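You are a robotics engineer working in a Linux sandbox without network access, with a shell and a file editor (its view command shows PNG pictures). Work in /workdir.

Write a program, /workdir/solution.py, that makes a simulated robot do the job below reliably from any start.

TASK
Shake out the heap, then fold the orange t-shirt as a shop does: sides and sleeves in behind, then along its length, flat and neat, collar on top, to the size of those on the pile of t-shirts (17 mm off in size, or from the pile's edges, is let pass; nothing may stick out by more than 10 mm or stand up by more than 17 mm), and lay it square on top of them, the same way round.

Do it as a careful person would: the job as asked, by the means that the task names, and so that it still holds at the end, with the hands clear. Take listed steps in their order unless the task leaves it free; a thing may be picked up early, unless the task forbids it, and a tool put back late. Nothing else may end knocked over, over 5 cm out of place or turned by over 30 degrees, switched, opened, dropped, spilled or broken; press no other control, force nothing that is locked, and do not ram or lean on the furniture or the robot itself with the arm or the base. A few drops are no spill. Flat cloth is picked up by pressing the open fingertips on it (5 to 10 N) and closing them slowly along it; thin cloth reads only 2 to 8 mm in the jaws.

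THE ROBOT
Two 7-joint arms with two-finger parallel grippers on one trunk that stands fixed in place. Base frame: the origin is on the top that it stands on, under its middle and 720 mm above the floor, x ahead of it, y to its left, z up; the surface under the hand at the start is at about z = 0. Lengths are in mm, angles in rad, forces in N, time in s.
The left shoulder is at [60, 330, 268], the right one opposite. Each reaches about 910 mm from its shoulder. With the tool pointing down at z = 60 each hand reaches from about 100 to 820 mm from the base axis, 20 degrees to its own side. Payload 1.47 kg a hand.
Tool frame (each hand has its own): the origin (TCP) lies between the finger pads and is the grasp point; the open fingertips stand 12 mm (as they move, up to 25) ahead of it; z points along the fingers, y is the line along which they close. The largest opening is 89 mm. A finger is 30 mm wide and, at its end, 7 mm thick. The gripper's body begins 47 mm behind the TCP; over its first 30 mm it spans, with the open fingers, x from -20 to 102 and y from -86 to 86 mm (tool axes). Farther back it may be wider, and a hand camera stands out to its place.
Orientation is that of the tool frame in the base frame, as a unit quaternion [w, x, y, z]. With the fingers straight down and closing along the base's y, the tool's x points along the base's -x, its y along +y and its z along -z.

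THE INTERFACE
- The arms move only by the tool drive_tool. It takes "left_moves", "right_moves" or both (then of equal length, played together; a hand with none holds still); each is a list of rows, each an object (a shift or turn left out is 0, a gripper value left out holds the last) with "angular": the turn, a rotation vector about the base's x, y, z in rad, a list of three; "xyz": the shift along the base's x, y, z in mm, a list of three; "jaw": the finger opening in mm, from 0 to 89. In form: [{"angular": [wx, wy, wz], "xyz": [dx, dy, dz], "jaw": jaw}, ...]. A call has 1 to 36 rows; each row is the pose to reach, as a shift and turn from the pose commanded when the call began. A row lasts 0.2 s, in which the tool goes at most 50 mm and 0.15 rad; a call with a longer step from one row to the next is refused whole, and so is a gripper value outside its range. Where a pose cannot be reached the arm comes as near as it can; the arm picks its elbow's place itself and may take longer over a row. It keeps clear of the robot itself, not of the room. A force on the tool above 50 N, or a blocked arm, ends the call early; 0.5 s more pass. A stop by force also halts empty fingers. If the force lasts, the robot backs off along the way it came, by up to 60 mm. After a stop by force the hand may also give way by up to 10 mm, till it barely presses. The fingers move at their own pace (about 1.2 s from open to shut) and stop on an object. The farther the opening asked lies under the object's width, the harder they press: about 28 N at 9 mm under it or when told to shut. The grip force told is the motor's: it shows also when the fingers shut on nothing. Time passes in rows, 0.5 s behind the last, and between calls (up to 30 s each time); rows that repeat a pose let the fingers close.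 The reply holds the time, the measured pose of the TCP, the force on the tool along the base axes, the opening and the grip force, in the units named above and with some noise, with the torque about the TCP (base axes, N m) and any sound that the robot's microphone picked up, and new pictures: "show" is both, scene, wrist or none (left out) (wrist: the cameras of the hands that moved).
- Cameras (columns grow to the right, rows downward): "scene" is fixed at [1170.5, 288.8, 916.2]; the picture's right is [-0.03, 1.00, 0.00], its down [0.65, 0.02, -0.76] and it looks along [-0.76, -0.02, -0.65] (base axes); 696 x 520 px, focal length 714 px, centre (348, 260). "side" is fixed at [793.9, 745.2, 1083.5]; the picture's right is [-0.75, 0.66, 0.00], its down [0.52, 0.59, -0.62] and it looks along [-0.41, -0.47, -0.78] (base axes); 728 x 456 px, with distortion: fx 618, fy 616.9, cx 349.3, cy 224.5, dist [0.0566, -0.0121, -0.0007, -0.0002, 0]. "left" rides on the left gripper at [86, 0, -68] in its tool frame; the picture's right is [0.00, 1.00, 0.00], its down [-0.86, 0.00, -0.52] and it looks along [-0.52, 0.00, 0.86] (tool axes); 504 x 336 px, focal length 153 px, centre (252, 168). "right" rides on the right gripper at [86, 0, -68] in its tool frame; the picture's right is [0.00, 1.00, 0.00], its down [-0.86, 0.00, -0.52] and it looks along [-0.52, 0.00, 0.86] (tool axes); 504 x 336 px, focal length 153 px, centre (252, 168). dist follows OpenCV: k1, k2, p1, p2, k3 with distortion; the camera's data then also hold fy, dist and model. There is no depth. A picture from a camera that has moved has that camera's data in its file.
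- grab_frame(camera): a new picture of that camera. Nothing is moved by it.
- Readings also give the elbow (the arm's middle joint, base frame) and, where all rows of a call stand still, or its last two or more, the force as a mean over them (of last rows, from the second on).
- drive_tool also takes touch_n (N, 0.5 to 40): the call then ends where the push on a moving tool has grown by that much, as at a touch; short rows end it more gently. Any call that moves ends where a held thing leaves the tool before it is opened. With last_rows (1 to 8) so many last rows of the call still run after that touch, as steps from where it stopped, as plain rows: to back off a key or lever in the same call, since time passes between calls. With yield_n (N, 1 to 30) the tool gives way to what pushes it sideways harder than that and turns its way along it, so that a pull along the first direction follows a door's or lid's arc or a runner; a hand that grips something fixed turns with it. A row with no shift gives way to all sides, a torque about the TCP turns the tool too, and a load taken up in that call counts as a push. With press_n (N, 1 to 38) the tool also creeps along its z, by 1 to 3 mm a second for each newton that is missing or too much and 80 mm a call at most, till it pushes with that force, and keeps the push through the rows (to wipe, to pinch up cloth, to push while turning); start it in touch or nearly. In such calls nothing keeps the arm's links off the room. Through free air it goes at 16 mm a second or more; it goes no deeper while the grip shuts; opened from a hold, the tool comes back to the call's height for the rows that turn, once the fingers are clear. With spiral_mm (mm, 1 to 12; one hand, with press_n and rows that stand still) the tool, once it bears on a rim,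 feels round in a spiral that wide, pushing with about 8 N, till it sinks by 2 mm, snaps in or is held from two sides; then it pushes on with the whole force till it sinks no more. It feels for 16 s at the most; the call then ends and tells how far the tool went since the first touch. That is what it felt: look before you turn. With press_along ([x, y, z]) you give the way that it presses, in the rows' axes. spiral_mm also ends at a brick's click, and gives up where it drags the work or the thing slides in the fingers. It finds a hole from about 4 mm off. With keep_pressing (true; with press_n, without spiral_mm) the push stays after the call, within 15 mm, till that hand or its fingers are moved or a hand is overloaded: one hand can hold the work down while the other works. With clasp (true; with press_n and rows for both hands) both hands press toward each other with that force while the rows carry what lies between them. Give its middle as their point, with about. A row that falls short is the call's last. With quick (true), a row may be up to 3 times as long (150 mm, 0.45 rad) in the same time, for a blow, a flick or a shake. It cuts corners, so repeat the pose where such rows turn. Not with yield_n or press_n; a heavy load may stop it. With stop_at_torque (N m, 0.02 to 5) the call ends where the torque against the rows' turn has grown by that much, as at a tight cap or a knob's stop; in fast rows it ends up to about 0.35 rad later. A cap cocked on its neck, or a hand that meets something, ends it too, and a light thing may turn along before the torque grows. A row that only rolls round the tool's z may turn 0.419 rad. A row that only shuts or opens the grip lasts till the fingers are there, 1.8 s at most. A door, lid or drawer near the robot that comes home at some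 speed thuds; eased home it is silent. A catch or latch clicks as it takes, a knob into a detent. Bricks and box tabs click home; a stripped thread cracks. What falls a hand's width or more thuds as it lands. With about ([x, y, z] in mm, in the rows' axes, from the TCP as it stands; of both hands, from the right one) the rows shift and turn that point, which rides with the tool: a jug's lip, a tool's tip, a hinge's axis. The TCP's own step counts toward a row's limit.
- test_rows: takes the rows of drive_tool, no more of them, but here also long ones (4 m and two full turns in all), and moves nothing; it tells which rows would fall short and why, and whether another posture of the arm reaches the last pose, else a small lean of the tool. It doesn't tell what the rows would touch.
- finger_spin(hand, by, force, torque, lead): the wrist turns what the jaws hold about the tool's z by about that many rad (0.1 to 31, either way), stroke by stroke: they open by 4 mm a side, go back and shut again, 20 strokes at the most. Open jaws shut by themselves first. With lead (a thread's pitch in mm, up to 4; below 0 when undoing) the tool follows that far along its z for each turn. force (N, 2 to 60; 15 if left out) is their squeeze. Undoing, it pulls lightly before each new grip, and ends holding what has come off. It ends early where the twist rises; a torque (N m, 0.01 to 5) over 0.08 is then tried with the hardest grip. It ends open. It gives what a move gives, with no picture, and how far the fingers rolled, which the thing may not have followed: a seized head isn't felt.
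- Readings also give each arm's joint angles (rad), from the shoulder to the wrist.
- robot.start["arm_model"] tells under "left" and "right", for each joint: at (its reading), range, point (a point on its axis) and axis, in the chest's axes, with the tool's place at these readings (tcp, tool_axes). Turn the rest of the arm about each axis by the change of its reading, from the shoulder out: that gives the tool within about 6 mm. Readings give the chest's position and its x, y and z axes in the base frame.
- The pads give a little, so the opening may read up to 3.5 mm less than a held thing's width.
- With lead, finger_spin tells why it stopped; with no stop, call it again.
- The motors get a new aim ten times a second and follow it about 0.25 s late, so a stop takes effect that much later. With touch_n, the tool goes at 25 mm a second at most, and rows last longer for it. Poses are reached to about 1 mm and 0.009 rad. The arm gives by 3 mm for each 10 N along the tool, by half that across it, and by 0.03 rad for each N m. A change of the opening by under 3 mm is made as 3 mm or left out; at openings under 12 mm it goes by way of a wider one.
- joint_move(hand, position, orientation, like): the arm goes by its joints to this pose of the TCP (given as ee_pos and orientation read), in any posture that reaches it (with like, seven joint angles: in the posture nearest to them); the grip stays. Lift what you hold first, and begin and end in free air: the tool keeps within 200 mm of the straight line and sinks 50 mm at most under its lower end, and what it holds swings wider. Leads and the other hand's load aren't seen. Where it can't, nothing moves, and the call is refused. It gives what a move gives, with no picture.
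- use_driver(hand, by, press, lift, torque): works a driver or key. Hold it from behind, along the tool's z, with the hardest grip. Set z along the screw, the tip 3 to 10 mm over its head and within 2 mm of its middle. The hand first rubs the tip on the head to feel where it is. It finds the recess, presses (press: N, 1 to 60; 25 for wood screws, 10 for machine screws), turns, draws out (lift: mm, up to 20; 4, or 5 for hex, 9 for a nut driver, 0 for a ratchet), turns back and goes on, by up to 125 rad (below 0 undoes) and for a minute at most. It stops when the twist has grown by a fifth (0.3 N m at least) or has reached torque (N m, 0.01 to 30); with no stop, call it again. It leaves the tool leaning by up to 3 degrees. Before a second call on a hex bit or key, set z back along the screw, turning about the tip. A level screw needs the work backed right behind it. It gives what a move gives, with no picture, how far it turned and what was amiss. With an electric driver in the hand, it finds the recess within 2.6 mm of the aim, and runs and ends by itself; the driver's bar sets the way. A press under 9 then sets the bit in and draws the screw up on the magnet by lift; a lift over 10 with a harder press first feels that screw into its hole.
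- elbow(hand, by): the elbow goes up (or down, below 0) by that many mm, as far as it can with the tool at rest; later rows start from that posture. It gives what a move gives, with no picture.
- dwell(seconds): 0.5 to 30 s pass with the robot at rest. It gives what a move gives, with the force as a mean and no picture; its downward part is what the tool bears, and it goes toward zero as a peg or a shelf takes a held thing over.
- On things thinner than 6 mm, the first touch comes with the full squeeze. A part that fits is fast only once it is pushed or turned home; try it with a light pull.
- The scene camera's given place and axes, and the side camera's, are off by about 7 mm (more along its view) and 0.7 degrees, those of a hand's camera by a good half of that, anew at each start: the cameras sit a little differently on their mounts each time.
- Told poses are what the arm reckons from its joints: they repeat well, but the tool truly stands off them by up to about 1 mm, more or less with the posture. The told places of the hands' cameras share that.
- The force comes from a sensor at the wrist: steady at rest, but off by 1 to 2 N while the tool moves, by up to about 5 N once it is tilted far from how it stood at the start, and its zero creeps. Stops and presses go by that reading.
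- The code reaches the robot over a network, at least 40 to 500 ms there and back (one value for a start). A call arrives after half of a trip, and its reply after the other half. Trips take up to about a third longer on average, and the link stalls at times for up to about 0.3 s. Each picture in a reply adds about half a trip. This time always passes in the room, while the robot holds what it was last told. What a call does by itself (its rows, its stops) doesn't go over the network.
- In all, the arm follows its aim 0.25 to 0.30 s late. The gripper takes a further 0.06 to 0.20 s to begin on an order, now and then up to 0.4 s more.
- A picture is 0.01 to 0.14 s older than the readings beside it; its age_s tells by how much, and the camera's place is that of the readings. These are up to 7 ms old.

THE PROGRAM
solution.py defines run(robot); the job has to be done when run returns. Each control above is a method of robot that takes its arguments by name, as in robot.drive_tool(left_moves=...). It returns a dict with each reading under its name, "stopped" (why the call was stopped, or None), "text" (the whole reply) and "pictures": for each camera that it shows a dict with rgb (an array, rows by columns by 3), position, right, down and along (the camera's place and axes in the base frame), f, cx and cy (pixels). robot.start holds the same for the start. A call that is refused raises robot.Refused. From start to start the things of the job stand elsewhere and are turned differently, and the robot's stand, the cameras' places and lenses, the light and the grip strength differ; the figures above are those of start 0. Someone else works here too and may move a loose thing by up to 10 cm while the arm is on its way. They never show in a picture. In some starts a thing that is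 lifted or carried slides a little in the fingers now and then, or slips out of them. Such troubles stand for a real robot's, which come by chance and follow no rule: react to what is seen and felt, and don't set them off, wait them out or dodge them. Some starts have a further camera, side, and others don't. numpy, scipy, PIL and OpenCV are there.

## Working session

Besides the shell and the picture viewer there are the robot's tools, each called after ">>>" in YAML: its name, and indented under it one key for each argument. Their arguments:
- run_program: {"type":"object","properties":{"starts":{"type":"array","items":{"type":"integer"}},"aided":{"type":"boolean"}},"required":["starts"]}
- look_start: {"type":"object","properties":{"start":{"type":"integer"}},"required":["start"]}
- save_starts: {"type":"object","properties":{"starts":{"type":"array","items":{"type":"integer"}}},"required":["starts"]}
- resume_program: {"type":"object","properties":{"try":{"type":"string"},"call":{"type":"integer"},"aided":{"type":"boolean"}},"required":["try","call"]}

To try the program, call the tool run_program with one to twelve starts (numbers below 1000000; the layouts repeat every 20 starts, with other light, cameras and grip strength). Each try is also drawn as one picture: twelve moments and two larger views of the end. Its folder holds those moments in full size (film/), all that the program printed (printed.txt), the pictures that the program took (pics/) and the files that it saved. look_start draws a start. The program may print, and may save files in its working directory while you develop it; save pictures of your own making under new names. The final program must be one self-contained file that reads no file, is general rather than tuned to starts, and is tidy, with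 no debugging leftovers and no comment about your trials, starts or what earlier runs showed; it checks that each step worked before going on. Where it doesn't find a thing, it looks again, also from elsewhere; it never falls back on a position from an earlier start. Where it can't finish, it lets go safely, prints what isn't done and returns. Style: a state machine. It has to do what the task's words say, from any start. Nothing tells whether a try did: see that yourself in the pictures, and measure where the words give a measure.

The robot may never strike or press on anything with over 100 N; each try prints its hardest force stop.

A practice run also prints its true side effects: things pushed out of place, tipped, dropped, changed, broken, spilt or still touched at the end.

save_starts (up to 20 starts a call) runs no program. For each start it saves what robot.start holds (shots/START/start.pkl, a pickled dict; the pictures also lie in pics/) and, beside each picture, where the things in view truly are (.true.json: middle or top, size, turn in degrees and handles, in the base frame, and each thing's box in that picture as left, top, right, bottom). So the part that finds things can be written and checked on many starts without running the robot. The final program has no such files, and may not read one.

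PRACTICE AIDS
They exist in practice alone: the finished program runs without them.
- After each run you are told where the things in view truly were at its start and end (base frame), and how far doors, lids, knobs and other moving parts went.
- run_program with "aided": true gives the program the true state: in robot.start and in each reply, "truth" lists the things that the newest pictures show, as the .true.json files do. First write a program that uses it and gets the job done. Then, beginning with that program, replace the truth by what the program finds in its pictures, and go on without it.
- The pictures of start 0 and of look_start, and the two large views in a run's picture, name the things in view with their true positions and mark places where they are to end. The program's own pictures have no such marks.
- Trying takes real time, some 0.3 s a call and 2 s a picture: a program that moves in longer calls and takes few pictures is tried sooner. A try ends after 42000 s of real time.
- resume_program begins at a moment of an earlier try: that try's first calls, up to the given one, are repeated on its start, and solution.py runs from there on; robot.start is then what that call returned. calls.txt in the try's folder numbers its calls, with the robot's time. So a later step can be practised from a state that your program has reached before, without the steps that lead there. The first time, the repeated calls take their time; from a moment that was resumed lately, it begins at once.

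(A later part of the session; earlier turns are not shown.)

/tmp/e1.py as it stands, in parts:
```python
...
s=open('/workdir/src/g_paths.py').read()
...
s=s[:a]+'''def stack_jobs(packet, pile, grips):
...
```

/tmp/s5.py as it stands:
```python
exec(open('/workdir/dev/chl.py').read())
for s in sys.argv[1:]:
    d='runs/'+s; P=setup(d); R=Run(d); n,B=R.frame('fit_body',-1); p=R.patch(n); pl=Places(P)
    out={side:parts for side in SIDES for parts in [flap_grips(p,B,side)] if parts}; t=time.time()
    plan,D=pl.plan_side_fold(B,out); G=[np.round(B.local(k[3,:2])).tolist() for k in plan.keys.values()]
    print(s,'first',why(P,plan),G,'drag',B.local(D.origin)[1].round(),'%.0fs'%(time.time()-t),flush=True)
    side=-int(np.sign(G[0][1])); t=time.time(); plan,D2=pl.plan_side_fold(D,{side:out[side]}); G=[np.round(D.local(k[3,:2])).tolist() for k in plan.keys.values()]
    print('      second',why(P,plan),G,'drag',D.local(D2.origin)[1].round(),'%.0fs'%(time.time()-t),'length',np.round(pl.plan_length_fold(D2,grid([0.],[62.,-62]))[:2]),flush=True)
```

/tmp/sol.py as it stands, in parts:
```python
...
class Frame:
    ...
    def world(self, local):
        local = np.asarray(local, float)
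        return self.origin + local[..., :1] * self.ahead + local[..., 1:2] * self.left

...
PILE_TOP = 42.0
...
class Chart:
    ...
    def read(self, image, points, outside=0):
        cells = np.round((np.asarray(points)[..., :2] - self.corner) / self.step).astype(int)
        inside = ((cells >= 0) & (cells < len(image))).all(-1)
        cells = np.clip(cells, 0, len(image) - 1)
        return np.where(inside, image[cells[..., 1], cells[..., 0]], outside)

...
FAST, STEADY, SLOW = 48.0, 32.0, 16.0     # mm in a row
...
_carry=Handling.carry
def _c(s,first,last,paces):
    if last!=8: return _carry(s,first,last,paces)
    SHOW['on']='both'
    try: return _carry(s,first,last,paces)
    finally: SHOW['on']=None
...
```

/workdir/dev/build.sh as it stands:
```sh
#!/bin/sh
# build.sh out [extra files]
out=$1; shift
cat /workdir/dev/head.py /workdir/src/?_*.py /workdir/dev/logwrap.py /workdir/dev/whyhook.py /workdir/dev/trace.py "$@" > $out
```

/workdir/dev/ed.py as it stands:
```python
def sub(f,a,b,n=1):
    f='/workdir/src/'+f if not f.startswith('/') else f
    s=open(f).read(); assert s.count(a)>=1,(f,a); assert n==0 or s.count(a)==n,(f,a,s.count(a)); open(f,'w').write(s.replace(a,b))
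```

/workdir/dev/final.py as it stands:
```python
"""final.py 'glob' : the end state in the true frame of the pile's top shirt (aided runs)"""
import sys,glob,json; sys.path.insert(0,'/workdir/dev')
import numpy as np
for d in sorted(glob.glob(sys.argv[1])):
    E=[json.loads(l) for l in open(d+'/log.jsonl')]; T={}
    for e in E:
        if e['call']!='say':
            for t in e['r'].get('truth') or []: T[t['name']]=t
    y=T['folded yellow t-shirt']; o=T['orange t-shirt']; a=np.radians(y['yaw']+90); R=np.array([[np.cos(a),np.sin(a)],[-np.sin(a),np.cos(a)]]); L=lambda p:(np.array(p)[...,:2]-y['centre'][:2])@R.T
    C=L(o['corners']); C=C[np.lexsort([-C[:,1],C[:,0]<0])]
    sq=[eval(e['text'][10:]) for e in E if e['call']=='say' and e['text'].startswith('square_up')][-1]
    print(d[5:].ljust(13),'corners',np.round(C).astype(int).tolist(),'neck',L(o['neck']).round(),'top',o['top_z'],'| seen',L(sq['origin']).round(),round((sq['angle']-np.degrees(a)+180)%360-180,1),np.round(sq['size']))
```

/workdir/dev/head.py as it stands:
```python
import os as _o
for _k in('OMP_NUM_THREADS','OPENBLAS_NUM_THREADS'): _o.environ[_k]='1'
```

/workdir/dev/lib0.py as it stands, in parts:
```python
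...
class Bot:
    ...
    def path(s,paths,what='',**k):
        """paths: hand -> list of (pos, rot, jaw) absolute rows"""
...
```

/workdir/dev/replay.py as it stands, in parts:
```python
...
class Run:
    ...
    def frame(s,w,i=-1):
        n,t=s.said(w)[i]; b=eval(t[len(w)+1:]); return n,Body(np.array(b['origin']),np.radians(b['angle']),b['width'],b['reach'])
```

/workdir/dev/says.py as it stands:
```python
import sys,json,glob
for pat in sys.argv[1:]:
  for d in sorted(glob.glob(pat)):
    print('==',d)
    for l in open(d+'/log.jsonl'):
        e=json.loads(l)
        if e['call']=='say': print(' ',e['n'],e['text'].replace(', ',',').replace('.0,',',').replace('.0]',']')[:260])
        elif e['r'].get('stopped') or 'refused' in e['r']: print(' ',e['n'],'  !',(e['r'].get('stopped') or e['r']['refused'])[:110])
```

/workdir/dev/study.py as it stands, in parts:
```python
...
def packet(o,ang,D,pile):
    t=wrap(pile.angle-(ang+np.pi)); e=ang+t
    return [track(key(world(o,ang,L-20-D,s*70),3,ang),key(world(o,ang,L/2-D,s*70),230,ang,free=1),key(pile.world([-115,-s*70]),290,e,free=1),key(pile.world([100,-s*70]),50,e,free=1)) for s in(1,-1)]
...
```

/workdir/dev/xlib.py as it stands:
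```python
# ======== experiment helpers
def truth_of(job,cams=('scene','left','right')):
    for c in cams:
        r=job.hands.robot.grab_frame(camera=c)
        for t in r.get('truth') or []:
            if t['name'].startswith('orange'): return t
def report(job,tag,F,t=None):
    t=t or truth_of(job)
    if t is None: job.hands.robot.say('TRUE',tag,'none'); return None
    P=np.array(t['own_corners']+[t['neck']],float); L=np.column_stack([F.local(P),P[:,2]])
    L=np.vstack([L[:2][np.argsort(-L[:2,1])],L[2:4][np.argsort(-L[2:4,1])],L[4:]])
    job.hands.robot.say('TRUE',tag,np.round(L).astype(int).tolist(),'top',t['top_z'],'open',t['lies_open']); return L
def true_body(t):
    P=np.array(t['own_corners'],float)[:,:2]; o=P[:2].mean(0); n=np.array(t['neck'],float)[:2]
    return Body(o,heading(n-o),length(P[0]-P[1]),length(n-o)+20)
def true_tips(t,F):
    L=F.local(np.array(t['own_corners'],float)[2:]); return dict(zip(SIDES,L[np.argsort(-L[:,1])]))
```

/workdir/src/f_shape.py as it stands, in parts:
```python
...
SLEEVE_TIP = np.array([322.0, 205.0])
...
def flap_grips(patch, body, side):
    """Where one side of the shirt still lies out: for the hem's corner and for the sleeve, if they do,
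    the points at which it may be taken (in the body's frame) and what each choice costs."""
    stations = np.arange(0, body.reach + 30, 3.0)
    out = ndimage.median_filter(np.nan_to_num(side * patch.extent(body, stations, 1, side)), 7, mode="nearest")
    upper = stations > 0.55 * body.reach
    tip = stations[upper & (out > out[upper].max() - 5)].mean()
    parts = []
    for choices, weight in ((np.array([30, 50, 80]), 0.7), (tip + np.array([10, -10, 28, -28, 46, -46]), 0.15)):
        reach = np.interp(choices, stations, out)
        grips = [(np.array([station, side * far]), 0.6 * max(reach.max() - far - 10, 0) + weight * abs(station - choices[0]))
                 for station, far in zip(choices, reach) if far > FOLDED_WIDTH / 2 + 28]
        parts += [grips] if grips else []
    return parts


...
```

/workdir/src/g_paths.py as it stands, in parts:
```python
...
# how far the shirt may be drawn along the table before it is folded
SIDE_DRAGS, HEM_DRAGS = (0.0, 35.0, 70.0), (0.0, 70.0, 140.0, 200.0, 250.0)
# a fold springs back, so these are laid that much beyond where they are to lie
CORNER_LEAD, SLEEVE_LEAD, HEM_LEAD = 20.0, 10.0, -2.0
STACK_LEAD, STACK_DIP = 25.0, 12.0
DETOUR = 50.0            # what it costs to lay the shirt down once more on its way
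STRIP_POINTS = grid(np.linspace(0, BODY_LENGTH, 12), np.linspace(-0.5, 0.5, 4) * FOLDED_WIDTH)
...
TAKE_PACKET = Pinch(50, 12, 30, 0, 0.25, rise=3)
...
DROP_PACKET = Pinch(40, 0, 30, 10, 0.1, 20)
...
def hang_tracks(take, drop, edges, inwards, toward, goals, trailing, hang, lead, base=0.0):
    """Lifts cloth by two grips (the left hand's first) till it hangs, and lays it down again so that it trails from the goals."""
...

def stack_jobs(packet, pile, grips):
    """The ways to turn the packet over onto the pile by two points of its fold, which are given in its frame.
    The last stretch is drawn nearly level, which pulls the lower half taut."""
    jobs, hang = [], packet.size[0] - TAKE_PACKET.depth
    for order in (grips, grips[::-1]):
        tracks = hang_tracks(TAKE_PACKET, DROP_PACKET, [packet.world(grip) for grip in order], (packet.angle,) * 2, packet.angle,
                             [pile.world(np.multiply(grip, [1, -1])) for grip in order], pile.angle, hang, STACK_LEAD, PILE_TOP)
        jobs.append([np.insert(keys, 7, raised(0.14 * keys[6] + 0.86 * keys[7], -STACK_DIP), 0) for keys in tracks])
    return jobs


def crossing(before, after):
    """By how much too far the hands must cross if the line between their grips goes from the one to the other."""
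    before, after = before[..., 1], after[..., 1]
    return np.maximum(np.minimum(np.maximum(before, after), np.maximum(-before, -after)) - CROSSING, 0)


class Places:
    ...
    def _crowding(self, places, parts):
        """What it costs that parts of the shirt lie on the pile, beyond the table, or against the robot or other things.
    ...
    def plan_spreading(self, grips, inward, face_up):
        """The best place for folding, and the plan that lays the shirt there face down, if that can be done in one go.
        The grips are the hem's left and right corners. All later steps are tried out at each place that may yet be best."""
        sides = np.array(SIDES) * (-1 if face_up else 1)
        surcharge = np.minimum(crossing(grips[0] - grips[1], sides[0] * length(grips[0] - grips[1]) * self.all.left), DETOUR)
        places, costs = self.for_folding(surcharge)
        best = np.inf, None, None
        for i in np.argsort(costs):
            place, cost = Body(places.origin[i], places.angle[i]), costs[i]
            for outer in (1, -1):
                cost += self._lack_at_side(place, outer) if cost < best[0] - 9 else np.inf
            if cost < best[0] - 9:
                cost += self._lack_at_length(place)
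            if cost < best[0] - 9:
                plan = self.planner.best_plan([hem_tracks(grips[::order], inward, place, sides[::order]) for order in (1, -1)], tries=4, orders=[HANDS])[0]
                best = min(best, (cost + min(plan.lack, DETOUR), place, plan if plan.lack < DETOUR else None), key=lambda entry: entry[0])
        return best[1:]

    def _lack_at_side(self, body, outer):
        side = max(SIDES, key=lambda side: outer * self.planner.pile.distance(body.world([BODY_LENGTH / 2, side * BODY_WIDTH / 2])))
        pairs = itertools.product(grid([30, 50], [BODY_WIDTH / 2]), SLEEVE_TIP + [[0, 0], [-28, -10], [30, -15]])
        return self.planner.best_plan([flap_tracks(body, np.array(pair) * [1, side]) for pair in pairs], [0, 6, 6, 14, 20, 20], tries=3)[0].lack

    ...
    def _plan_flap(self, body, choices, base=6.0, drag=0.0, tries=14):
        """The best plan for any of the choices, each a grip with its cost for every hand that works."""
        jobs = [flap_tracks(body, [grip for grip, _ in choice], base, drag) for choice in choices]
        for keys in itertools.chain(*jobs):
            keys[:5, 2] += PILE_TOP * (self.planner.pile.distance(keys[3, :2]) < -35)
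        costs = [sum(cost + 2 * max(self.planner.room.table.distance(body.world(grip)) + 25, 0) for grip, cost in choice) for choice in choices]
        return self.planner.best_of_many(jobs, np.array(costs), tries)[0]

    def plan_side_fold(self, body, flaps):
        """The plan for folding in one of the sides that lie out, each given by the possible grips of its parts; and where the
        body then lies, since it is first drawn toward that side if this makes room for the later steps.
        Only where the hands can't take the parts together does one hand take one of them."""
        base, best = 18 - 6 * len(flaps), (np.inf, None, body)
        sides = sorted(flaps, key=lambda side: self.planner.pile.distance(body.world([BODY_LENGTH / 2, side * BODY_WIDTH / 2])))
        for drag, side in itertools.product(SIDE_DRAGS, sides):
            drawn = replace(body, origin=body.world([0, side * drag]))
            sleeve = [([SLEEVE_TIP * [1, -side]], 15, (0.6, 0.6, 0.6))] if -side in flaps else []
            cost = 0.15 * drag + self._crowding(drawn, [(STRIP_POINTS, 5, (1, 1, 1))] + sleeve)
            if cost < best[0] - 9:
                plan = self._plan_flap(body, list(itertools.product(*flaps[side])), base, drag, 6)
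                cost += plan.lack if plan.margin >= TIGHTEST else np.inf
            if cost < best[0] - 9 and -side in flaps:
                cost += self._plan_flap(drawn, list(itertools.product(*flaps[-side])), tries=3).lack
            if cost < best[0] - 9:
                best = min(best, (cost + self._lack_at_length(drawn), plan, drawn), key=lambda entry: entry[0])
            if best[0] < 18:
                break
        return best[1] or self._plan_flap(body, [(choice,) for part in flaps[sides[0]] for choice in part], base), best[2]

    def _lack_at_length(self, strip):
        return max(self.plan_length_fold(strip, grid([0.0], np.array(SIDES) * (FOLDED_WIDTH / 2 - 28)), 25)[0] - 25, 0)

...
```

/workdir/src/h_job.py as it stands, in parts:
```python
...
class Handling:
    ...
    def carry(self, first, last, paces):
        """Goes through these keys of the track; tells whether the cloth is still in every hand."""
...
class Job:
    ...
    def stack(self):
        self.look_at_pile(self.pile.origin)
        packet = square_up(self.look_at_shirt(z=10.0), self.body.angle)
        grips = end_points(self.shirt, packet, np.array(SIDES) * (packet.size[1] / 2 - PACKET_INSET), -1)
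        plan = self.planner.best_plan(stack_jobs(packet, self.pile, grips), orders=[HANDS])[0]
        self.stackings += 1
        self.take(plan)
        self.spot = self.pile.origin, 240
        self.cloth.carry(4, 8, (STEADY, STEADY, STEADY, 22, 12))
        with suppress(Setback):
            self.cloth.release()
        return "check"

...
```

```bash
cd /workdir; cat > /tmp/ed3.py <<'E'
import sys; sys.path.insert(0,'/workdir/dev')
from ed import sub
sub('f_shape.py','''    for choices, weight in ((np.array([30, 50, 80]), 0.7), (tip + np.array([10, -10, 28, -28, 46, -46]), 0.15)):''','''    for choices, leeway in ((np.array([30, 50, 80]), 6), (tip + np.array([5, -12, 22, -28, 40, -44]), 13)):''')
sub('f_shape.py',"+ weight * abs(station - choices[0]))","+ ((station - choices[0]) / leeway) ** 2)")
sub('g_paths.py',"[0, 6, 6, 14, 20, 20], tries=3)","[0, 6, 6, 11, 17, 17], tries=3)")
sub('g_paths.py',"(0.0, 35.0, 70.0), (0.0, 70.0","(0.0, 35.0, 70.0, 105.0), (0.0, 70.0")
sub('g_paths.py','''            sleeve = [([SLEEVE_TIP * [1, -side]], 15, (0.6, 0.6, 0.6))] if -side in flaps else []
            cost = 0.15 * drag + self._crowding(drawn, [(STRIP_POINTS, 5, (1, 1, 1))] + sleeve)
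''','''            parts = [(STRIP_POINTS, 5, (1, 1, 1)), ([SLEEVE_TIP * [1, -side]], 15, (0.6, 0.6, 0.6))]
            cost = 0.15 * drag * len(flaps) + self._crowding(drawn, parts[:len(flaps)])
''')
sub('g_paths.py','''            if cost < best[0] - 9 and -side in flaps:
                cost += self._plan_flap(drawn, list(itertools.product(*flaps[-side])), tries=3).lack
            if cost < best[0] - 9:
                best = min(best, (cost + self._lack_at_length(drawn), plan, drawn), key=lambda entry: entry[0])
''','''            if cost < best[0] - 9:
                cost += (self._plan_flap(drawn, list(itertools.product(*flaps[-side])), tries=4).lack if -side in flaps
                         else self._lack_at_length(drawn))
            if cost < best[0] - 9:
                best = cost, plan, drawn
''')
E
python3 /tmp/ed3.py
(timeout 570 python3 /tmp/s5.py 017_start122 017_start127 017_start45 017_start23 017_start69 > /tmp/o1 2>&1 &  timeout 570 python3 /tmp/s5.py 017_start46 017_start57 017_start34 017_start71 > /tmp/o2 2>&1; wait); cat /tmp/o1 /tmp/o2
```

```text
017_start122 first 17/1 lr  [[30.0, -140.0], [296.0, -184.0]] drag -35.0 14s
      second 6/1 lr  [[30.0, 138.0], [320.0, 183.0]] drag 0.0 5s length [0. 0.]
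017_start127 first 2/20 lr l:room 2@5.5 r:pile 3@3.0 [[50.0, 134.0], [319.0, 173.0]] drag 35.0 40s
      second 5/16 lr  [[50.0, -138.0], [316.0, -223.0]] drag 0.0 8s length [0. 0.]
017_start45 first 6/2 rl  [[30.0, 138.0], [326.0, 149.0]] drag 0.0 25s
      second 10/41 rl  [[30.0, -138.0], [354.0, -170.0]] drag 0.0 35s length [  9. 140.]
017_start23 first 13/1 lr  [[30.0, 136.0], [307.0, 187.0]] drag 0.0 8s
      second 12/45 lr  [[50.0, -137.0], [373.0, -139.0]] drag 0.0 24s length [15. 70.]
017_start69 first 11/13 rl  [[30.0, 136.0], [343.0, 148.0]] drag 0.0 4s
      second 8/9 rl  [[30.0, -139.0], [325.0, -178.0]] drag 0.0 13s length [9. 0.]
017_start46 first 9/9 rl  [[30.0, 139.0], [308.0, 167.0]] drag 0.0 9s
      second 13/43 rl  [[30.0, -140.0], [335.0, -180.0]] drag 0.0 26s length [20. 70.]
017_start57 first 5/9 rl  [[30.0, 136.0], [348.0, 165.0]] drag 35.0 25s
      second 14/3 rl  [[30.0, -139.0], [285.0, -138.0]] drag -70.0 111s length [104.  70.]
017_start34 first 17/1 rl  [[30.0, 134.0], [335.0, 160.0]] drag 0.0 16s
      second 14/19 rl  [[30.0, -141.0], [330.0, -187.0]] drag 0.0 20s length [25. 70.]
017_start71 first 12/3 rl  [[30.0, 138.0], [305.0, 174.0]] drag 35.0 17s
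      second 13/2 rl  [[30.0, -137.0], [299.0, -193.0]] drag 0.0 6s length [ 7. 70.]
```

```bash
cd /workdir; cat > /tmp/ed4.py <<'E'
import sys; sys.path.insert(0,'/workdir/dev')
from ed import sub
def between(f,a,b,new):
    f='/workdir/src/'+f; s=open(f).read(); i=s.index(a); j=s.index(b,i); open(f,'w').write(s[:i]+new+s[j:])
sub('g_paths.py',"STACK_LEAD, STACK_DIP = 25.0, 12.0\n","")
between('g_paths.py','def stack_jobs(','def crossing(','''def stack_jobs(packet, pile, grips):
    """The ways to turn the packet over onto the pile by two points of its fold, which are given in its frame."""
    return [hang_tracks(TAKE_PACKET, DROP_PACKET, [packet.world(grip) for grip in order], (packet.angle,) * 2, packet.angle,
                        [pile.world(np.multiply(grip, [1, -1])) for grip in order], pile.angle,
                        packet.size[0] - TAKE_PACKET.depth, 12, PILE_TOP) for order in (grips, grips[::-1])]


''')
sub('h_job.py',"self.cloth.carry(4, 8, (STEADY, STEADY, STEADY, 22, 12))","self.cloth.carry(4, 7, (STEADY, STEADY, STEADY, 20))")
sub('../dev/xtra.py',"if last!=8: return _carry(s,first,last,paces)","if (first,last)!=(4,7): return _carry(s,first,last,paces)") if 'last!=8' in open('/workdir/dev/xtra.py').read() else sub('../dev/x5.py',"if last!=8: return _carry(s,first,last,paces)","if (first,last)!=(4,7): return _carry(s,first,last,paces)")
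E
python3 /tmp/ed4.py; cat /tmp/relax2.py; dev/build.sh /tmp/sol.py dev/xlib.py dev/xtra.py dev/x5.py /tmp/relax2.py; (timeout 570 python3 dev/mock.py /tmp/sol.py 51 2>&1 | tail -40 | cut -c1-170)
```

```text
_pp=Places.plan_spreading; _ps=Places.plan_shaking; _last={}
def _a(s,*a): r=_ps(s,*a); _last['p']=r[0]; _last['k']=.75; return r
def _b(s,*a): r=_pp(s,*a); _last['p']=r[0]; _last['k']=1; return r
Places.plan_shaking=_a; Places.plan_spreading=_b
def _tele(f):
    def g(s,*a):
        try: return f(s,*a)
        finally:
            c=s.hands.robot._r.cloth; p=_last['p']; x=p.world(c.uv*[_last['k'],-1]); c.x=at_height(x,np.maximum(c.ground(at_height(x,0)),0)+2); c.v*=0; c.calm=99
    return g
Job.shake_out=_tele(Job.shake_out); Job.spread=_tele(Job.spread)
lies_face_up=lambda p,h:False
=== start 51
shake_out: the shirt slipped from the fingers
Not done well: the shirt is folded, but it lies 45 mm off the pile's edges, and its size is not that of the others.
=== 51: t=209 active=56 real=231 worst=(9, 'right pile', 126) on pile: [ -87. -104.] [110.  99.] neck [ 98. -18.]
```

```bash
cd /workdir; dev/build.sh solution.py dev/xlib.py dev/xtra.py dev/x5.py; cp solution.py dev/sol018.py; cp -r src src_v018; python3 -m py_compile solution.py
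```

```text
(no output)
```

>>> run_program:
  starts: [140,141,144,148,150,152,153,158,157,147,142,146]
  aided: true

```text
start 140: the program ran to its end; ended at 671 s after 219 calls; force stops 0; side effects: none; picture: runs/018_start140/film.png
truly, at the start (base frame, mm): orange t-shirt middle [413.0, 303.0, 32.0], its own corners (two of the hem, then the upper outer ends) [[420.0, 224.0, 1.0], [410.0, 296.0, 1.0], [511.0, 355.0, 1.0], [338.0, 246.0, 1.0]], the middle of its top edge [434.0, 387.0, 5.0], 20% lying open; folded yellow t-shirt middle [435.0, -15.0, 31.0], turned -2.0 degrees; folded grey t-shirt middle [445.0, -5.0, 10.0], turned -5.0 degrees
truly, at the end (base frame, mm): orange t-shirt middle [434.0, -23.0, 57.0], its own corners (two of the hem, then the upper outer ends) [[401.0, 77.0, 47.0], [482.0, 29.0, 49.0], [448.0, -23.0, 68.0], [439.0, 31.0, 69.0]], the middle of its top edge [451.0, 97.0, 43.0], 29% lying open
shake_out: the shirt slipped from the fingers
shake_out: a hand was stopped (stopped in row 18 (left hand): the arm was blocked; the commanded pose is now the measured one)
fold_sides: a hand met something on its way down
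fold_length: the hands have no room to take the shirt there
The shirt lies folded on the pile.

start 141: the program ran to its end; ended at 351 s after 135 calls; force stops 0; side effects: none; picture: runs/018_start141/film.png
truly, at the start (base frame, mm): orange t-shirt middle [534.0, 1.0, 32.0], its own corners (two of the hem, then the upper outer ends) [[481.0, -58.0, 1.0], [526.0, -1.0, 1.0], [638.0, -34.0, 1.0], [440.0, 16.0, 1.0]], the middle of its top edge [609.0, 44.0, 5.0], 21% lying open; folded yellow t-shirt middle [268.0, -135.0, 31.0], turned -57.0 degrees; folded grey t-shirt middle [282.0, -138.0, 10.0], turned -59.0 degrees
truly, at the end (base frame, mm): orange t-shirt middle [253.0, -140.0, 58.0], its own corners (two of the hem, then the upper outer ends) [[294.0, -61.0, 48.0], [296.0, -150.0, 44.0], [314.0, -163.0, 56.0], [264.0, -104.0, 63.0]], the middle of its top edge [362.0, -72.0, 42.0], 29% lying open
Not done well: the shirt is folded, but it lies 18 mm off the pile's edges.

start 144: the program ran to its end; ended at 395 s after 136 calls; force stops 0; side effects: none; picture: runs/018_start144/film.png
truly, at the start (base frame, mm): orange t-shirt middle [443.0, 93.0, 32.0], its own corners (two of the hem, then the upper outer ends) [[381.0, 44.0, 1.0], [436.0, 92.0, 1.0], [541.0, 41.0, 1.0], [354.0, 125.0, 1.0]], the middle of its top edge [525.0, 123.0, 5.0], 21% lying open; folded yellow t-shirt middle [220.0, -87.0, 31.0], turned -24.0 degrees; folded grey t-shirt middle [231.0, -79.0, 10.0], turned -26.0 degrees; apple middle [316.0, 609.0, 79.0], turned 13.0 degrees
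truly, at the end (base frame, mm): orange t-shirt middle [214.0, -97.0, 56.0], its own corners (two of the hem, then the upper outer ends) [[205.0, 1.0, 49.0], [269.0, -65.0, 49.0], [283.0, -73.0, 53.0], [178.0, -73.0, 62.0]], the middle of its top edge [249.0, 27.0, 42.0], 30% lying open
Not done well: the shirt is folded, but a part of it sticks out.

start 148: the program ran to its end; ended at 356 s after 135 calls; force stops 0; side effects: none; picture: runs/018_start148/film.png
truly, at the start (base frame, mm): orange t-shirt middle [519.0, 0.0, 32.0], its own corners (two of the hem, then the upper outer ends) [[472.0, -64.0, 1.0], [512.0, -3.0, 1.0], [627.0, -25.0, 1.0], [425.0, 7.0, 1.0]], the middle of its top edge [590.0, 50.0, 5.0], 21% lying open; folded yellow t-shirt middle [276.0, -172.0, 31.0], turned -12.0 degrees; folded grey t-shirt middle [287.0, -167.0, 10.0], turned -15.0 degrees; apple middle [387.0, 538.0, 79.0], turned 13.0 degrees
truly, at the end (base frame, mm): orange t-shirt middle [256.0, -183.0, 57.0], its own corners (two of the hem, then the upper outer ends) [[185.0, -85.0, 23.0], [313.0, -163.0, 53.0], [242.0, -143.0, 73.0], [255.0, -152.0, 50.0]], the middle of its top edge [264.0, -55.0, 43.0], 29% lying open
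Not done well: the shirt is folded, but it lies 35 mm off the pile's edges, and a part of it sticks out.

start 150: the program ran to its end; ended at 352 s after 136 calls; force stops 0; side effects: none; picture: runs/018_start150/film.png
truly, at the start (base frame, mm): orange t-shirt middle [516.0, 28.0, 32.0], its own corners (two of the hem, then the upper outer ends) [[466.0, -34.0, 1.0], [508.0, 26.0, 1.0], [622.0, -1.0, 1.0], [421.0, 39.0, 1.0]], the middle of its top edge [588.0, 75.0, 5.0], 21% lying open; folded yellow t-shirt middle [287.0, -195.0, 31.0], turned -47.0 degrees; folded grey t-shirt middle [302.0, -196.0, 10.0], turned -50.0 degrees
truly, at the end (base frame, mm): orange t-shirt middle [275.0, -203.0, 56.0], its own corners (two of the hem, then the upper outer ends) [[309.0, -110.0, 48.0], [348.0, -185.0, 46.0], [330.0, -211.0, 59.0], [295.0, -168.0, 53.0]], the middle of its top edge [365.0, -125.0, 43.0], 28% lying open
Not done well: the shirt is folded, but a part of it sticks out.

start 152: the program ran to its end; ended at 373 s after 135 calls; force stops 0; side effects: none; picture: runs/018_start152/film.png
truly, at the start (base frame, mm): orange t-shirt middle [526.0, -9.0, 32.0], its own corners (two of the hem, then the upper outer ends) [[477.0, -72.0, 1.0], [519.0, -12.0, 1.0], [633.0, -38.0, 1.0], [432.0, 1.0, 1.0]], the middle of its top edge [599.0, 38.0, 5.0], 20% lying open; folded yellow t-shirt middle [278.0, -159.0, 31.0], turned -68.0 degrees; folded grey t-shirt middle [285.0, -160.0, 10.0], turned -71.0 degrees; apple middle [387.0, 538.0, 79.0], turned 13.0 degrees
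truly, at the end (base frame, mm): orange t-shirt middle [263.0, -172.0, 57.0], its own corners (two of the hem, then the upper outer ends) [[312.0, -108.0, 47.0], [337.0, -180.0, 45.0], [305.0, -181.0, 56.0], [276.0, -140.0, 56.0]], the middle of its top edge [382.0, -144.0, 43.0], 28% lying open
Not done well: the shirt is folded, but it lies 17 mm off the pile's edges.

start 153: the program ran to its end; ended at 633 s after 182 calls; force stops 0; side effects: none; picture: runs/018_start153/film.png
truly, at the start (base frame, mm): orange t-shirt middle [532.0, -255.0, 32.0], its own corners (two of the hem, then the upper outer ends) [[454.0, -270.0, 1.0], [525.0, -253.0, 1.0], [593.0, -347.0, 1.0], [468.0, -186.0, 1.0]], the middle of its top edge [618.0, -268.0, 5.0], 20% lying open; folded yellow t-shirt middle [268.0, -253.0, 31.0], turned -87.0 degrees; folded grey t-shirt middle [281.0, -259.0, 10.0], turned -89.0 degrees
truly, at the end (base frame, mm): orange t-shirt middle [339.0, 269.0, 13.0], its own corners (two of the hem, then the upper outer ends) [[354.0, 374.0, 7.0], [305.0, 341.0, 5.0], [275.0, 283.0, 12.0], [371.0, 282.0, 19.0]], the middle of its top edge [311.0, 379.0, 2.0], 28% lying open
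stack: the hands have no room to take the shirt there
stack: the hands have no room to take the shirt there
stack: the hands have no room to take the shirt there
stack: the hands have no room to take the shirt there
stack: the hands have no room to take the shirt there
stack: the hands have no room to take the shirt there
stack: the hands have no room to take the shirt there
stack: the hands have no room to take the shirt there
stack: the hands have no room to take the shirt there
Not done: the shirt is not laid on the pile.

start 158: the program ran to its end; ended at 380 s after 141 calls; force stops 0; side effects: none; picture: runs/018_start158/film.png
truly, at the start (base frame, mm): orange t-shirt middle [595.0, -60.0, 32.0], its own corners (two of the hem, then the upper outer ends) [[553.0, -128.0, 1.0], [588.0, -64.0, 1.0], [704.0, -76.0, 1.0], [501.0, -61.0, 1.0]], the middle of its top edge [662.0, -4.0, 5.0], 21% lying open; folded yellow t-shirt middle [382.0, -213.0, 31.0], turned -40.0 degrees; folded grey t-shirt middle [394.0, -206.0, 10.0], turned -42.0 degrees; apple middle [457.0, 468.0, 79.0], turned 13.0 degrees
truly, at the end (base frame, mm): orange t-shirt middle [376.0, -222.0, 56.0], its own corners (two of the hem, then the upper outer ends) [[390.0, -153.0, 49.0], [466.0, -213.0, 45.0], [433.0, -213.0, 54.0], [378.0, -204.0, 63.0]], the middle of its top edge [449.0, -120.0, 42.0], 29% lying open; folded yellow t-shirt middle [382.0, -213.0, 31.0], turned -40.0 degrees; apple middle [457.0, 468.0, 79.0], turned 13.0 degrees; date stamp middle [269.0, 651.0, 339.0], turned 45.0 degrees
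The shirt lies folded on the pile.

start 157: the program ran to its end; ended at 380 s after 137 calls; force stops 0; side effects: none; picture: runs/018_start157/film.png
truly, at the start (base frame, mm): orange t-shirt middle [447.0, 31.0, 32.0], its own corners (two of the hem, then the upper outer ends) [[400.0, -33.0, 1.0], [440.0, 28.0, 1.0], [555.0, 5.0, 1.0], [353.0, 38.0, 1.0]], the middle of its top edge [519.0, 81.0, 5.0], 20% lying open; folded yellow t-shirt middle [200.0, -139.0, 31.0], turned -28.0 degrees; folded grey t-shirt middle [210.0, -129.0, 10.0], turned -31.0 degrees; apple middle [316.0, 538.0, 79.0], turned 13.0 degrees; apple middle [383.0, 611.0, 78.0], turned -82.0 degrees
truly, at the end (base frame, mm): orange t-shirt middle [170.0, -143.0, 58.0], its own corners (two of the hem, then the upper outer ends) [[116.0, -60.0, 1.0], [243.0, -114.0, 48.0], [211.0, -133.0, 61.0], [189.0, -78.0, 45.0]], the middle of its top edge [211.0, -32.0, 43.0], 26% lying open
Not done well: the shirt is folded, but it lies 50 mm off the pile's edges, and a part of it sticks out.

start 147: the program ran to its end; ended at 318 s after 136 calls; force stops 0; side effects: none; picture: runs/018_start147/film.png
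truly, at the start (base frame, mm): orange t-shirt middle [668.0, 273.0, 32.0], its own corners (two of the hem, then the upper outer ends) [[681.0, 195.0, 1.0], [666.0, 266.0, 1.0], [761.0, 333.0, 1.0], [598.0, 210.0, 1.0]], the middle of its top edge [682.0, 359.0, 5.0], 21% lying open; folded yellow t-shirt middle [612.0, 12.0, 31.0], turned 20.0 degrees; folded grey t-shirt middle [614.0, 25.0, 10.0], turned 18.0 degrees; apple middle [193.0, 554.0, 79.0], turned 58.0 degrees; apple middle [189.0, 653.0, 78.0], turned -37.0 degrees; apple middle [97.0, 554.0, 76.0], turned -161.0 degrees; apple middle [98.0, 652.0, 78.0], turned 14.0 degrees; apple middle [192.0, 751.0, 76.0], turned -171.0 degrees; date stamp middle [-70.0, 550.0, 339.0], turned 90.0 degrees; apple middle [2.0, 553.0, 79.0], turned 145.0 degrees
truly, at the end (base frame, mm): orange t-shirt middle [619.0, 12.0, 56.0], its own corners (two of the hem, then the upper outer ends) [[542.0, 76.0, 48.0], [634.0, 111.0, 49.0], [644.0, 67.0, 60.0], [583.0, 25.0, 53.0]], the middle of its top edge [584.0, 116.0, 50.0], 28% lying open
The shirt lies folded on the pile.

start 142: the program ran to its end; ended at 320 s after 139 calls; force stops 0; side effects: none; picture: runs/018_start142/film.png
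truly, at the start (base frame, mm): orange t-shirt middle [658.0, 272.0, 32.0], its own corners (two of the hem, then the upper outer ends) [[683.0, 196.0, 1.0], [656.0, 264.0, 1.0], [741.0, 345.0, 1.0], [598.0, 199.0, 1.0]], the middle of its top edge [658.0, 359.0, 5.0], 21% lying open; apple middle [193.0, 554.0, 79.0], turned 58.0 degrees; folded yellow t-shirt middle [664.0, 16.0, 31.0], turned 2.0 degrees; folded grey t-shirt middle [670.0, 26.0, 10.0], turned -1.0 degrees; apple middle [189.0, 653.0, 78.0], turned -37.0 degrees; apple middle [97.0, 554.0, 76.0], turned -161.0 degrees
truly, at the end (base frame, mm): orange t-shirt middle [674.0, 10.0, 56.0], its own corners (two of the hem, then the upper outer ends) [[626.0, 79.0, 46.0], [774.0, 59.0, 15.0], [758.0, 57.0, 52.0], [630.0, 30.0, 53.0]], the middle of its top edge [667.0, 126.0, 43.0], 30% lying open
fold_sides: the shirt slipped from the fingers
Not done well: the shirt is folded, but it lies 27 mm off the pile's edges.

start 146: the program ran to its end; ended at 473 s after 106 calls; force stops 1, the hardest at 87 N; side effects: none; picture: runs/018_start146/film.png
truly, at the start (base frame, mm): orange t-shirt middle [412.0, 58.0, 32.0], its own corners (two of the hem, then the upper outer ends) [[366.0, -7.0, 1.0], [405.0, 54.0, 1.0], [520.0, 35.0, 1.0], [317.0, 62.0, 1.0]], the middle of its top edge [482.0, 109.0, 5.0], 21% lying open; folded yellow t-shirt middle [244.0, -190.0, 31.0], turned -53.0 degrees; folded grey t-shirt middle [261.0, -195.0, 10.0], turned -55.0 degrees
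truly, at the end (base frame, mm): orange t-shirt middle [330.0, 18.0, 9.0], its own corners (two of the hem, then the upper outer ends) [[597.0, -11.0, 2.0], [367.0, -208.0, 19.0], [164.0, -50.0, 1.0], [383.0, 209.0, 1.0]], the middle of its top edge [178.0, 137.0, 2.0], 88% lying open
spread: a hand was stopped (stopped in row 28 (right hand): the force on the tool passed its limit at 87 N (the readings are from after the stop); the commanded pose is now the measured one)
spread: the hands have no room to take the shirt there
spread: the hands have no room to take the shirt there
spread: the fingers did not catch the cloth
spread: the hands have no room to take the shirt there
spread: the hands have no room to take the shirt there
spread: the hands have no room to take the shirt there
spread: the hands have no room to take the shirt there
spread: the hands have no room to take the shirt there
Not done: the shirt is not spread out, folded or laid on the pile.
```

```bash
cd /workdir; python3 dev/final.py 'runs/018_*' 2>&1 | cut -c1-190; python3 dev/endv.py view/a.png 1 runs/018_start{140,141,144,148,150,152,158,157,147,142}
```

```text
018_start140  corners [[103, 93], [96, -87], [-96, 94], [-104, -86]] neck [112.  -5.] top 84.0 | seen [3. 6.] -2.4 [226. 193.]
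018_start141  corners [[113, 93], [105, -80], [-99, 88], [-116, -77]] neck [114.   1.] top 83.0 | seen [-4.  6.] -2.3 [236. 180.]
018_start142  corners [[101, 92], [94, -103], [-99, 84], [-105, -85]] neck [111.  -7.] top 78.0 | seen [ 3. -9.] -4.0 [227. 204.]
018_start144  corners [[92, 106], [115, -71], [-112, 82], [-107, -86]] neck [115.  23.] top 78.0 | seen [-1.  4.] 2.9 [232. 186.]
018_start146  corners [[384, 227], [16, 200], [70, -107], [374, -134]] neck [189. 270.] top 49.0 | seen [-2. -2.] -7.2 [216. 177.]
018_start147  corners [[108, 82], [98, -106], [-102, 80], [-103, -82]] neck [107.  -9.] top 82.0 | seen [ 1. -6.] -2.7 [217. 188.]
018_start148  corners [[88, 119], [113, -53], [-106, 82], [-108, -75]] neck [112.  36.] top 83.0 | seen [-5. 19.] 9.1 [230. 184.]
018_start150  corners [[102, 98], [95, -77], [-109, 85], [-122, -78]] neck [105.  -1.] top 77.0 | seen [-4.  6.] 1.2 [228. 186.]
018_start152  corners [[102, 72], [92, -102], [-104, 77], [-122, -79]] neck [103. -25.] top 80.0 | seen [-5. -4.] -2.2 [227. 180.]
018_start153  corners [[184, 626], [197, 435], [23, 412], [-11, 608]] neck [ 76. 629.] top 42.0 | seen [ 97. 525.] 96.4 [227. 194.]
018_start157  corners [[103, 98], [100, -38], [-123, 76], [-98, -70]] neck [99. 42.] top 85.0 | seen [-7. 29.] 9.0 [223. 174.]
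018_start158  corners [[111, 88], [106, -87], [-114, 82], [-106, -90]] neck [114.   8.] top 80.0 | seen [-1. -1.] 1.4 [235. 184.]
```

View /workdir/view/a.png

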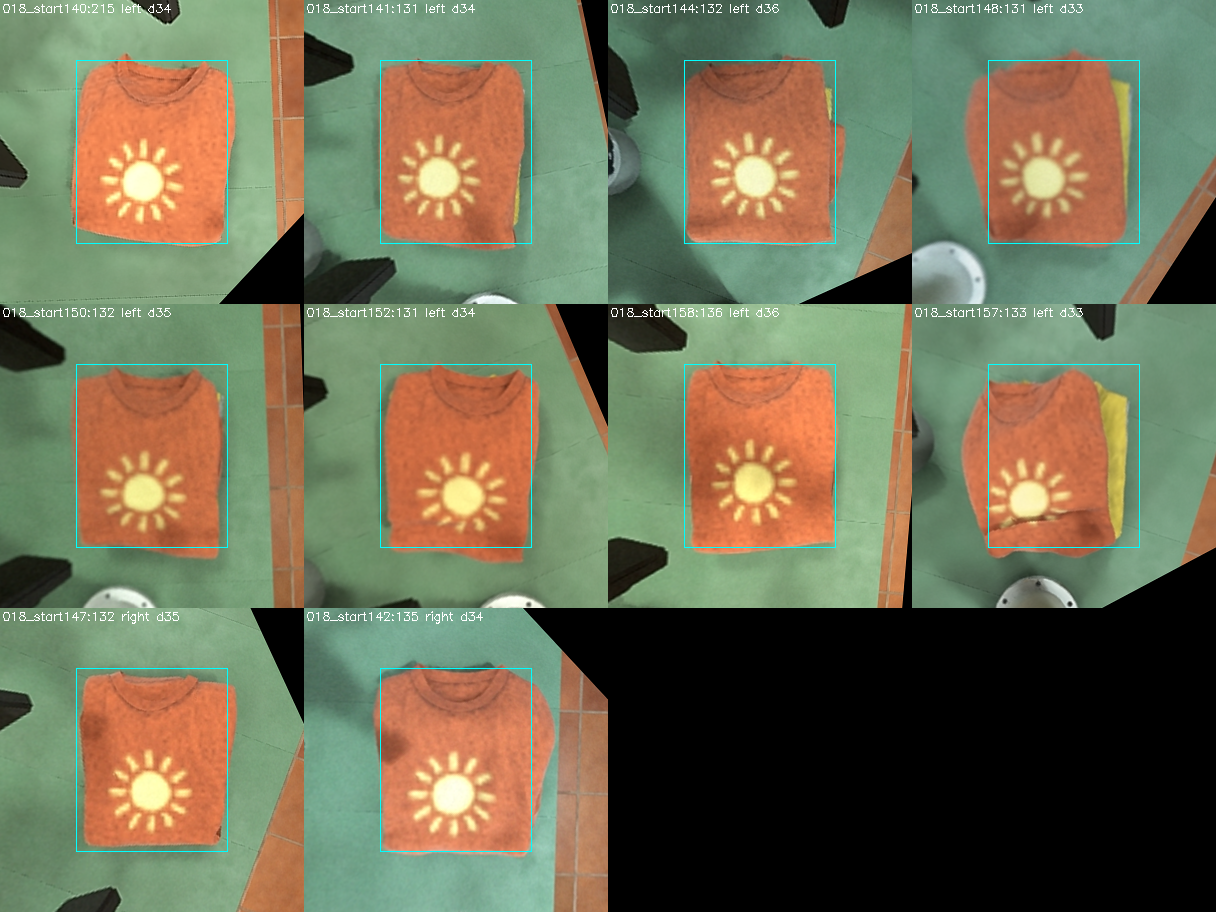

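```bash
cd /workdir && wc -l src/*.py && python3 dev/says.py 'runs/018_start146' | cut -c1-200 | head -60
```

```text
  101 src/a_head.py
  141 src/b_arm.py
  325 src/c_plan.py
  355 src/d_see.py
  186 src/e_move.py
  164 src/f_shape.py
  277 src/g_paths.py
  312 src/h_job.py
 1861 total
== runs/018_start146
  0 STATE survey t 0.0 real 0
  20 square_up {'origin': [241.1,-190],'angle': 38.6,'size': [216,177.4],'top': 0.0}
  20 square_up {'origin': [241.3,-189.8],'angle': 38.8,'size': [216.4,177],'top': 0.0}
  20 STATE inspect t 33.6 real 140
  24 LOOK area 30650 print 0
  24 STATE shake_out t 39.1 real 163
  24 PLAN 27/12 lr  from [[320,57],[516,39]] to [[110,34],[400,-227]] lean/pitch [[0,-0,0,-0],[0,-0.01,0,-0]]
  32 JAWS [6,3.6]
  36   ! stopped in row 13 (left hand): the force on the tool changed by as much as was asked; the commanded pose now l
  39 RELEASE jaws [5.6,4]
  40 STATE inspect t 83.6 real 2261
  45 LOOK area 96057 print 70
  45 STATE spread t 89.3 real 2289
  45 PLAN 2/1 lr r:finger 2@6.9 from [[240,172],[470,8]] to [[586,-17],[397,-226]] lean/pitch [[0,0,0.5,-0],[0,-0,-0.5,0]]
  51 JAWS [4.4,2.8]
  55   ! stopped in row 7 (right hand): the force on the tool changed by as much as was asked; the commanded pose now l
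  58   ! stopped in row 28 (right hand): the force on the tool passed its limit at 87 N (the readings are from after th
  58 SETBACK spread a hand was stopped (stopped in row 28 (right hand): the force on the tool passed its limit at 87 N (the readings are from after the stop); the commanded pose is now the measured on
  61 STATE inspect t 148.9 real 3263
  66 LOOK area 142384 print 0
  66 STATE spread t 154.8 real 3288
  66 PLAN -48/27 lr l:self -4@10.0 r:finger -48@3.1 from [[573,-10],[372,-217]] to [[90,179],[380,179]] lean/pitch [[0,-0.01,0.55,-0.3],[0,0.09,0.51,0.04]]
  66 JAWS [88.8,88.8]
  66 SETBACK spread the hands have no room to take the shirt there
  66 STATE inspect t 154.8 real 3584
  70 LOOK area 141176 print 0
  70 STATE spread t 190.9 real 3689
  70 PLAN -33/40 lr l:self -9@10.0 l:post -31@6.0 r:finger -33@1.0 from [[573,-11],[373,-205]] to [[95,179],[375,179]] lean/pitch [[0,0.03,0.5,0.07],[0,0.3,0.49,-0.07]]
  70 JAWS [88.8,88.8]
  70 SETBACK spread the hands have no room to take the shirt there
  70 STATE inspect t 190.9 real 3980
  74 LOOK area 142769 print 0
  74 STATE spread t 230.2 real 4099
  74 PLAN -7/7 lr r:finger -7@3.1 from [[573,-11],[382,-227]] to [[574,53],[430,-197]] lean/pitch [[0,0,-0.5,-0],[0,0.21,0.48,0.18]]
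  82 JAWS [35.6,36]
  82 SETBACK spread the fingers did not catch the cloth
  83 STATE inspect t 278.5 real 4763
  88 LOOK area 135468 print 0
  88 STATE spread t 287.4 real 4799
  88 PLAN -41/39 lr r:finger -41@3.1 arms 2@9.0 from [[567,-9],[374,-190]] to [[102,179],[368,179]] lean/pitch [[0,-0.1,0.66,0.01],[0,0.07,0.52,-0.05]]
  88 JAWS [88.8,88.4]
  88 SETBACK spread the hands have no room to take the shirt there
  88 STATE inspect t 287.4 real 5181
  92 LOOK area 137232 print 0
  92 STATE spread t 326.8 real 5318
  92 PLAN -41/43 lr r:finger -41@3.1 from [[569,-9],[373,-201]] to [[143,119],[417,119]] lean/pitch [[0,-0,0.5,0],[0,0.09,0.5,-0]]
  92 JAWS [88.8,88.4]
  92 SETBACK spread the hands have no room to take the shirt there
  92 STATE inspect t 326.8 real 5603
  96 LOOK area 135947 print 0
  96 STATE spread t 365.6 real 5713
  96 PLAN -39/46 lr l:pile -0@9.0 r:pile -11@9.0 r:finger -39@0.8 arms 2@6.3 from [[568,-9],[374,-191]] to [[368,-29],[102,-29]] lean/pitch [[0,0.1,-0.44,-0.04],[0,-0.12,-0.61,-0.38]]
  96 JAWS [88.8,88.4]
  96 SETBACK spread the hands have no room to take the shirt there
  96 STATE inspect t 365.6 real 6044
  100 LOOK area 137315 print 0
  100 STATE spread t 404.2 real 6152
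  100 PLAN -43/43 lr r:room -0@6.1 r:finger -43@3.1 from [[569,-10],[374,-201]] to [[417,119],[143,119]] lean/pitch [[0,0.04,0.49,-0.02],[0,-0.06,0.48,-0.15]]
  100 JAWS [88.8,88.4]
```

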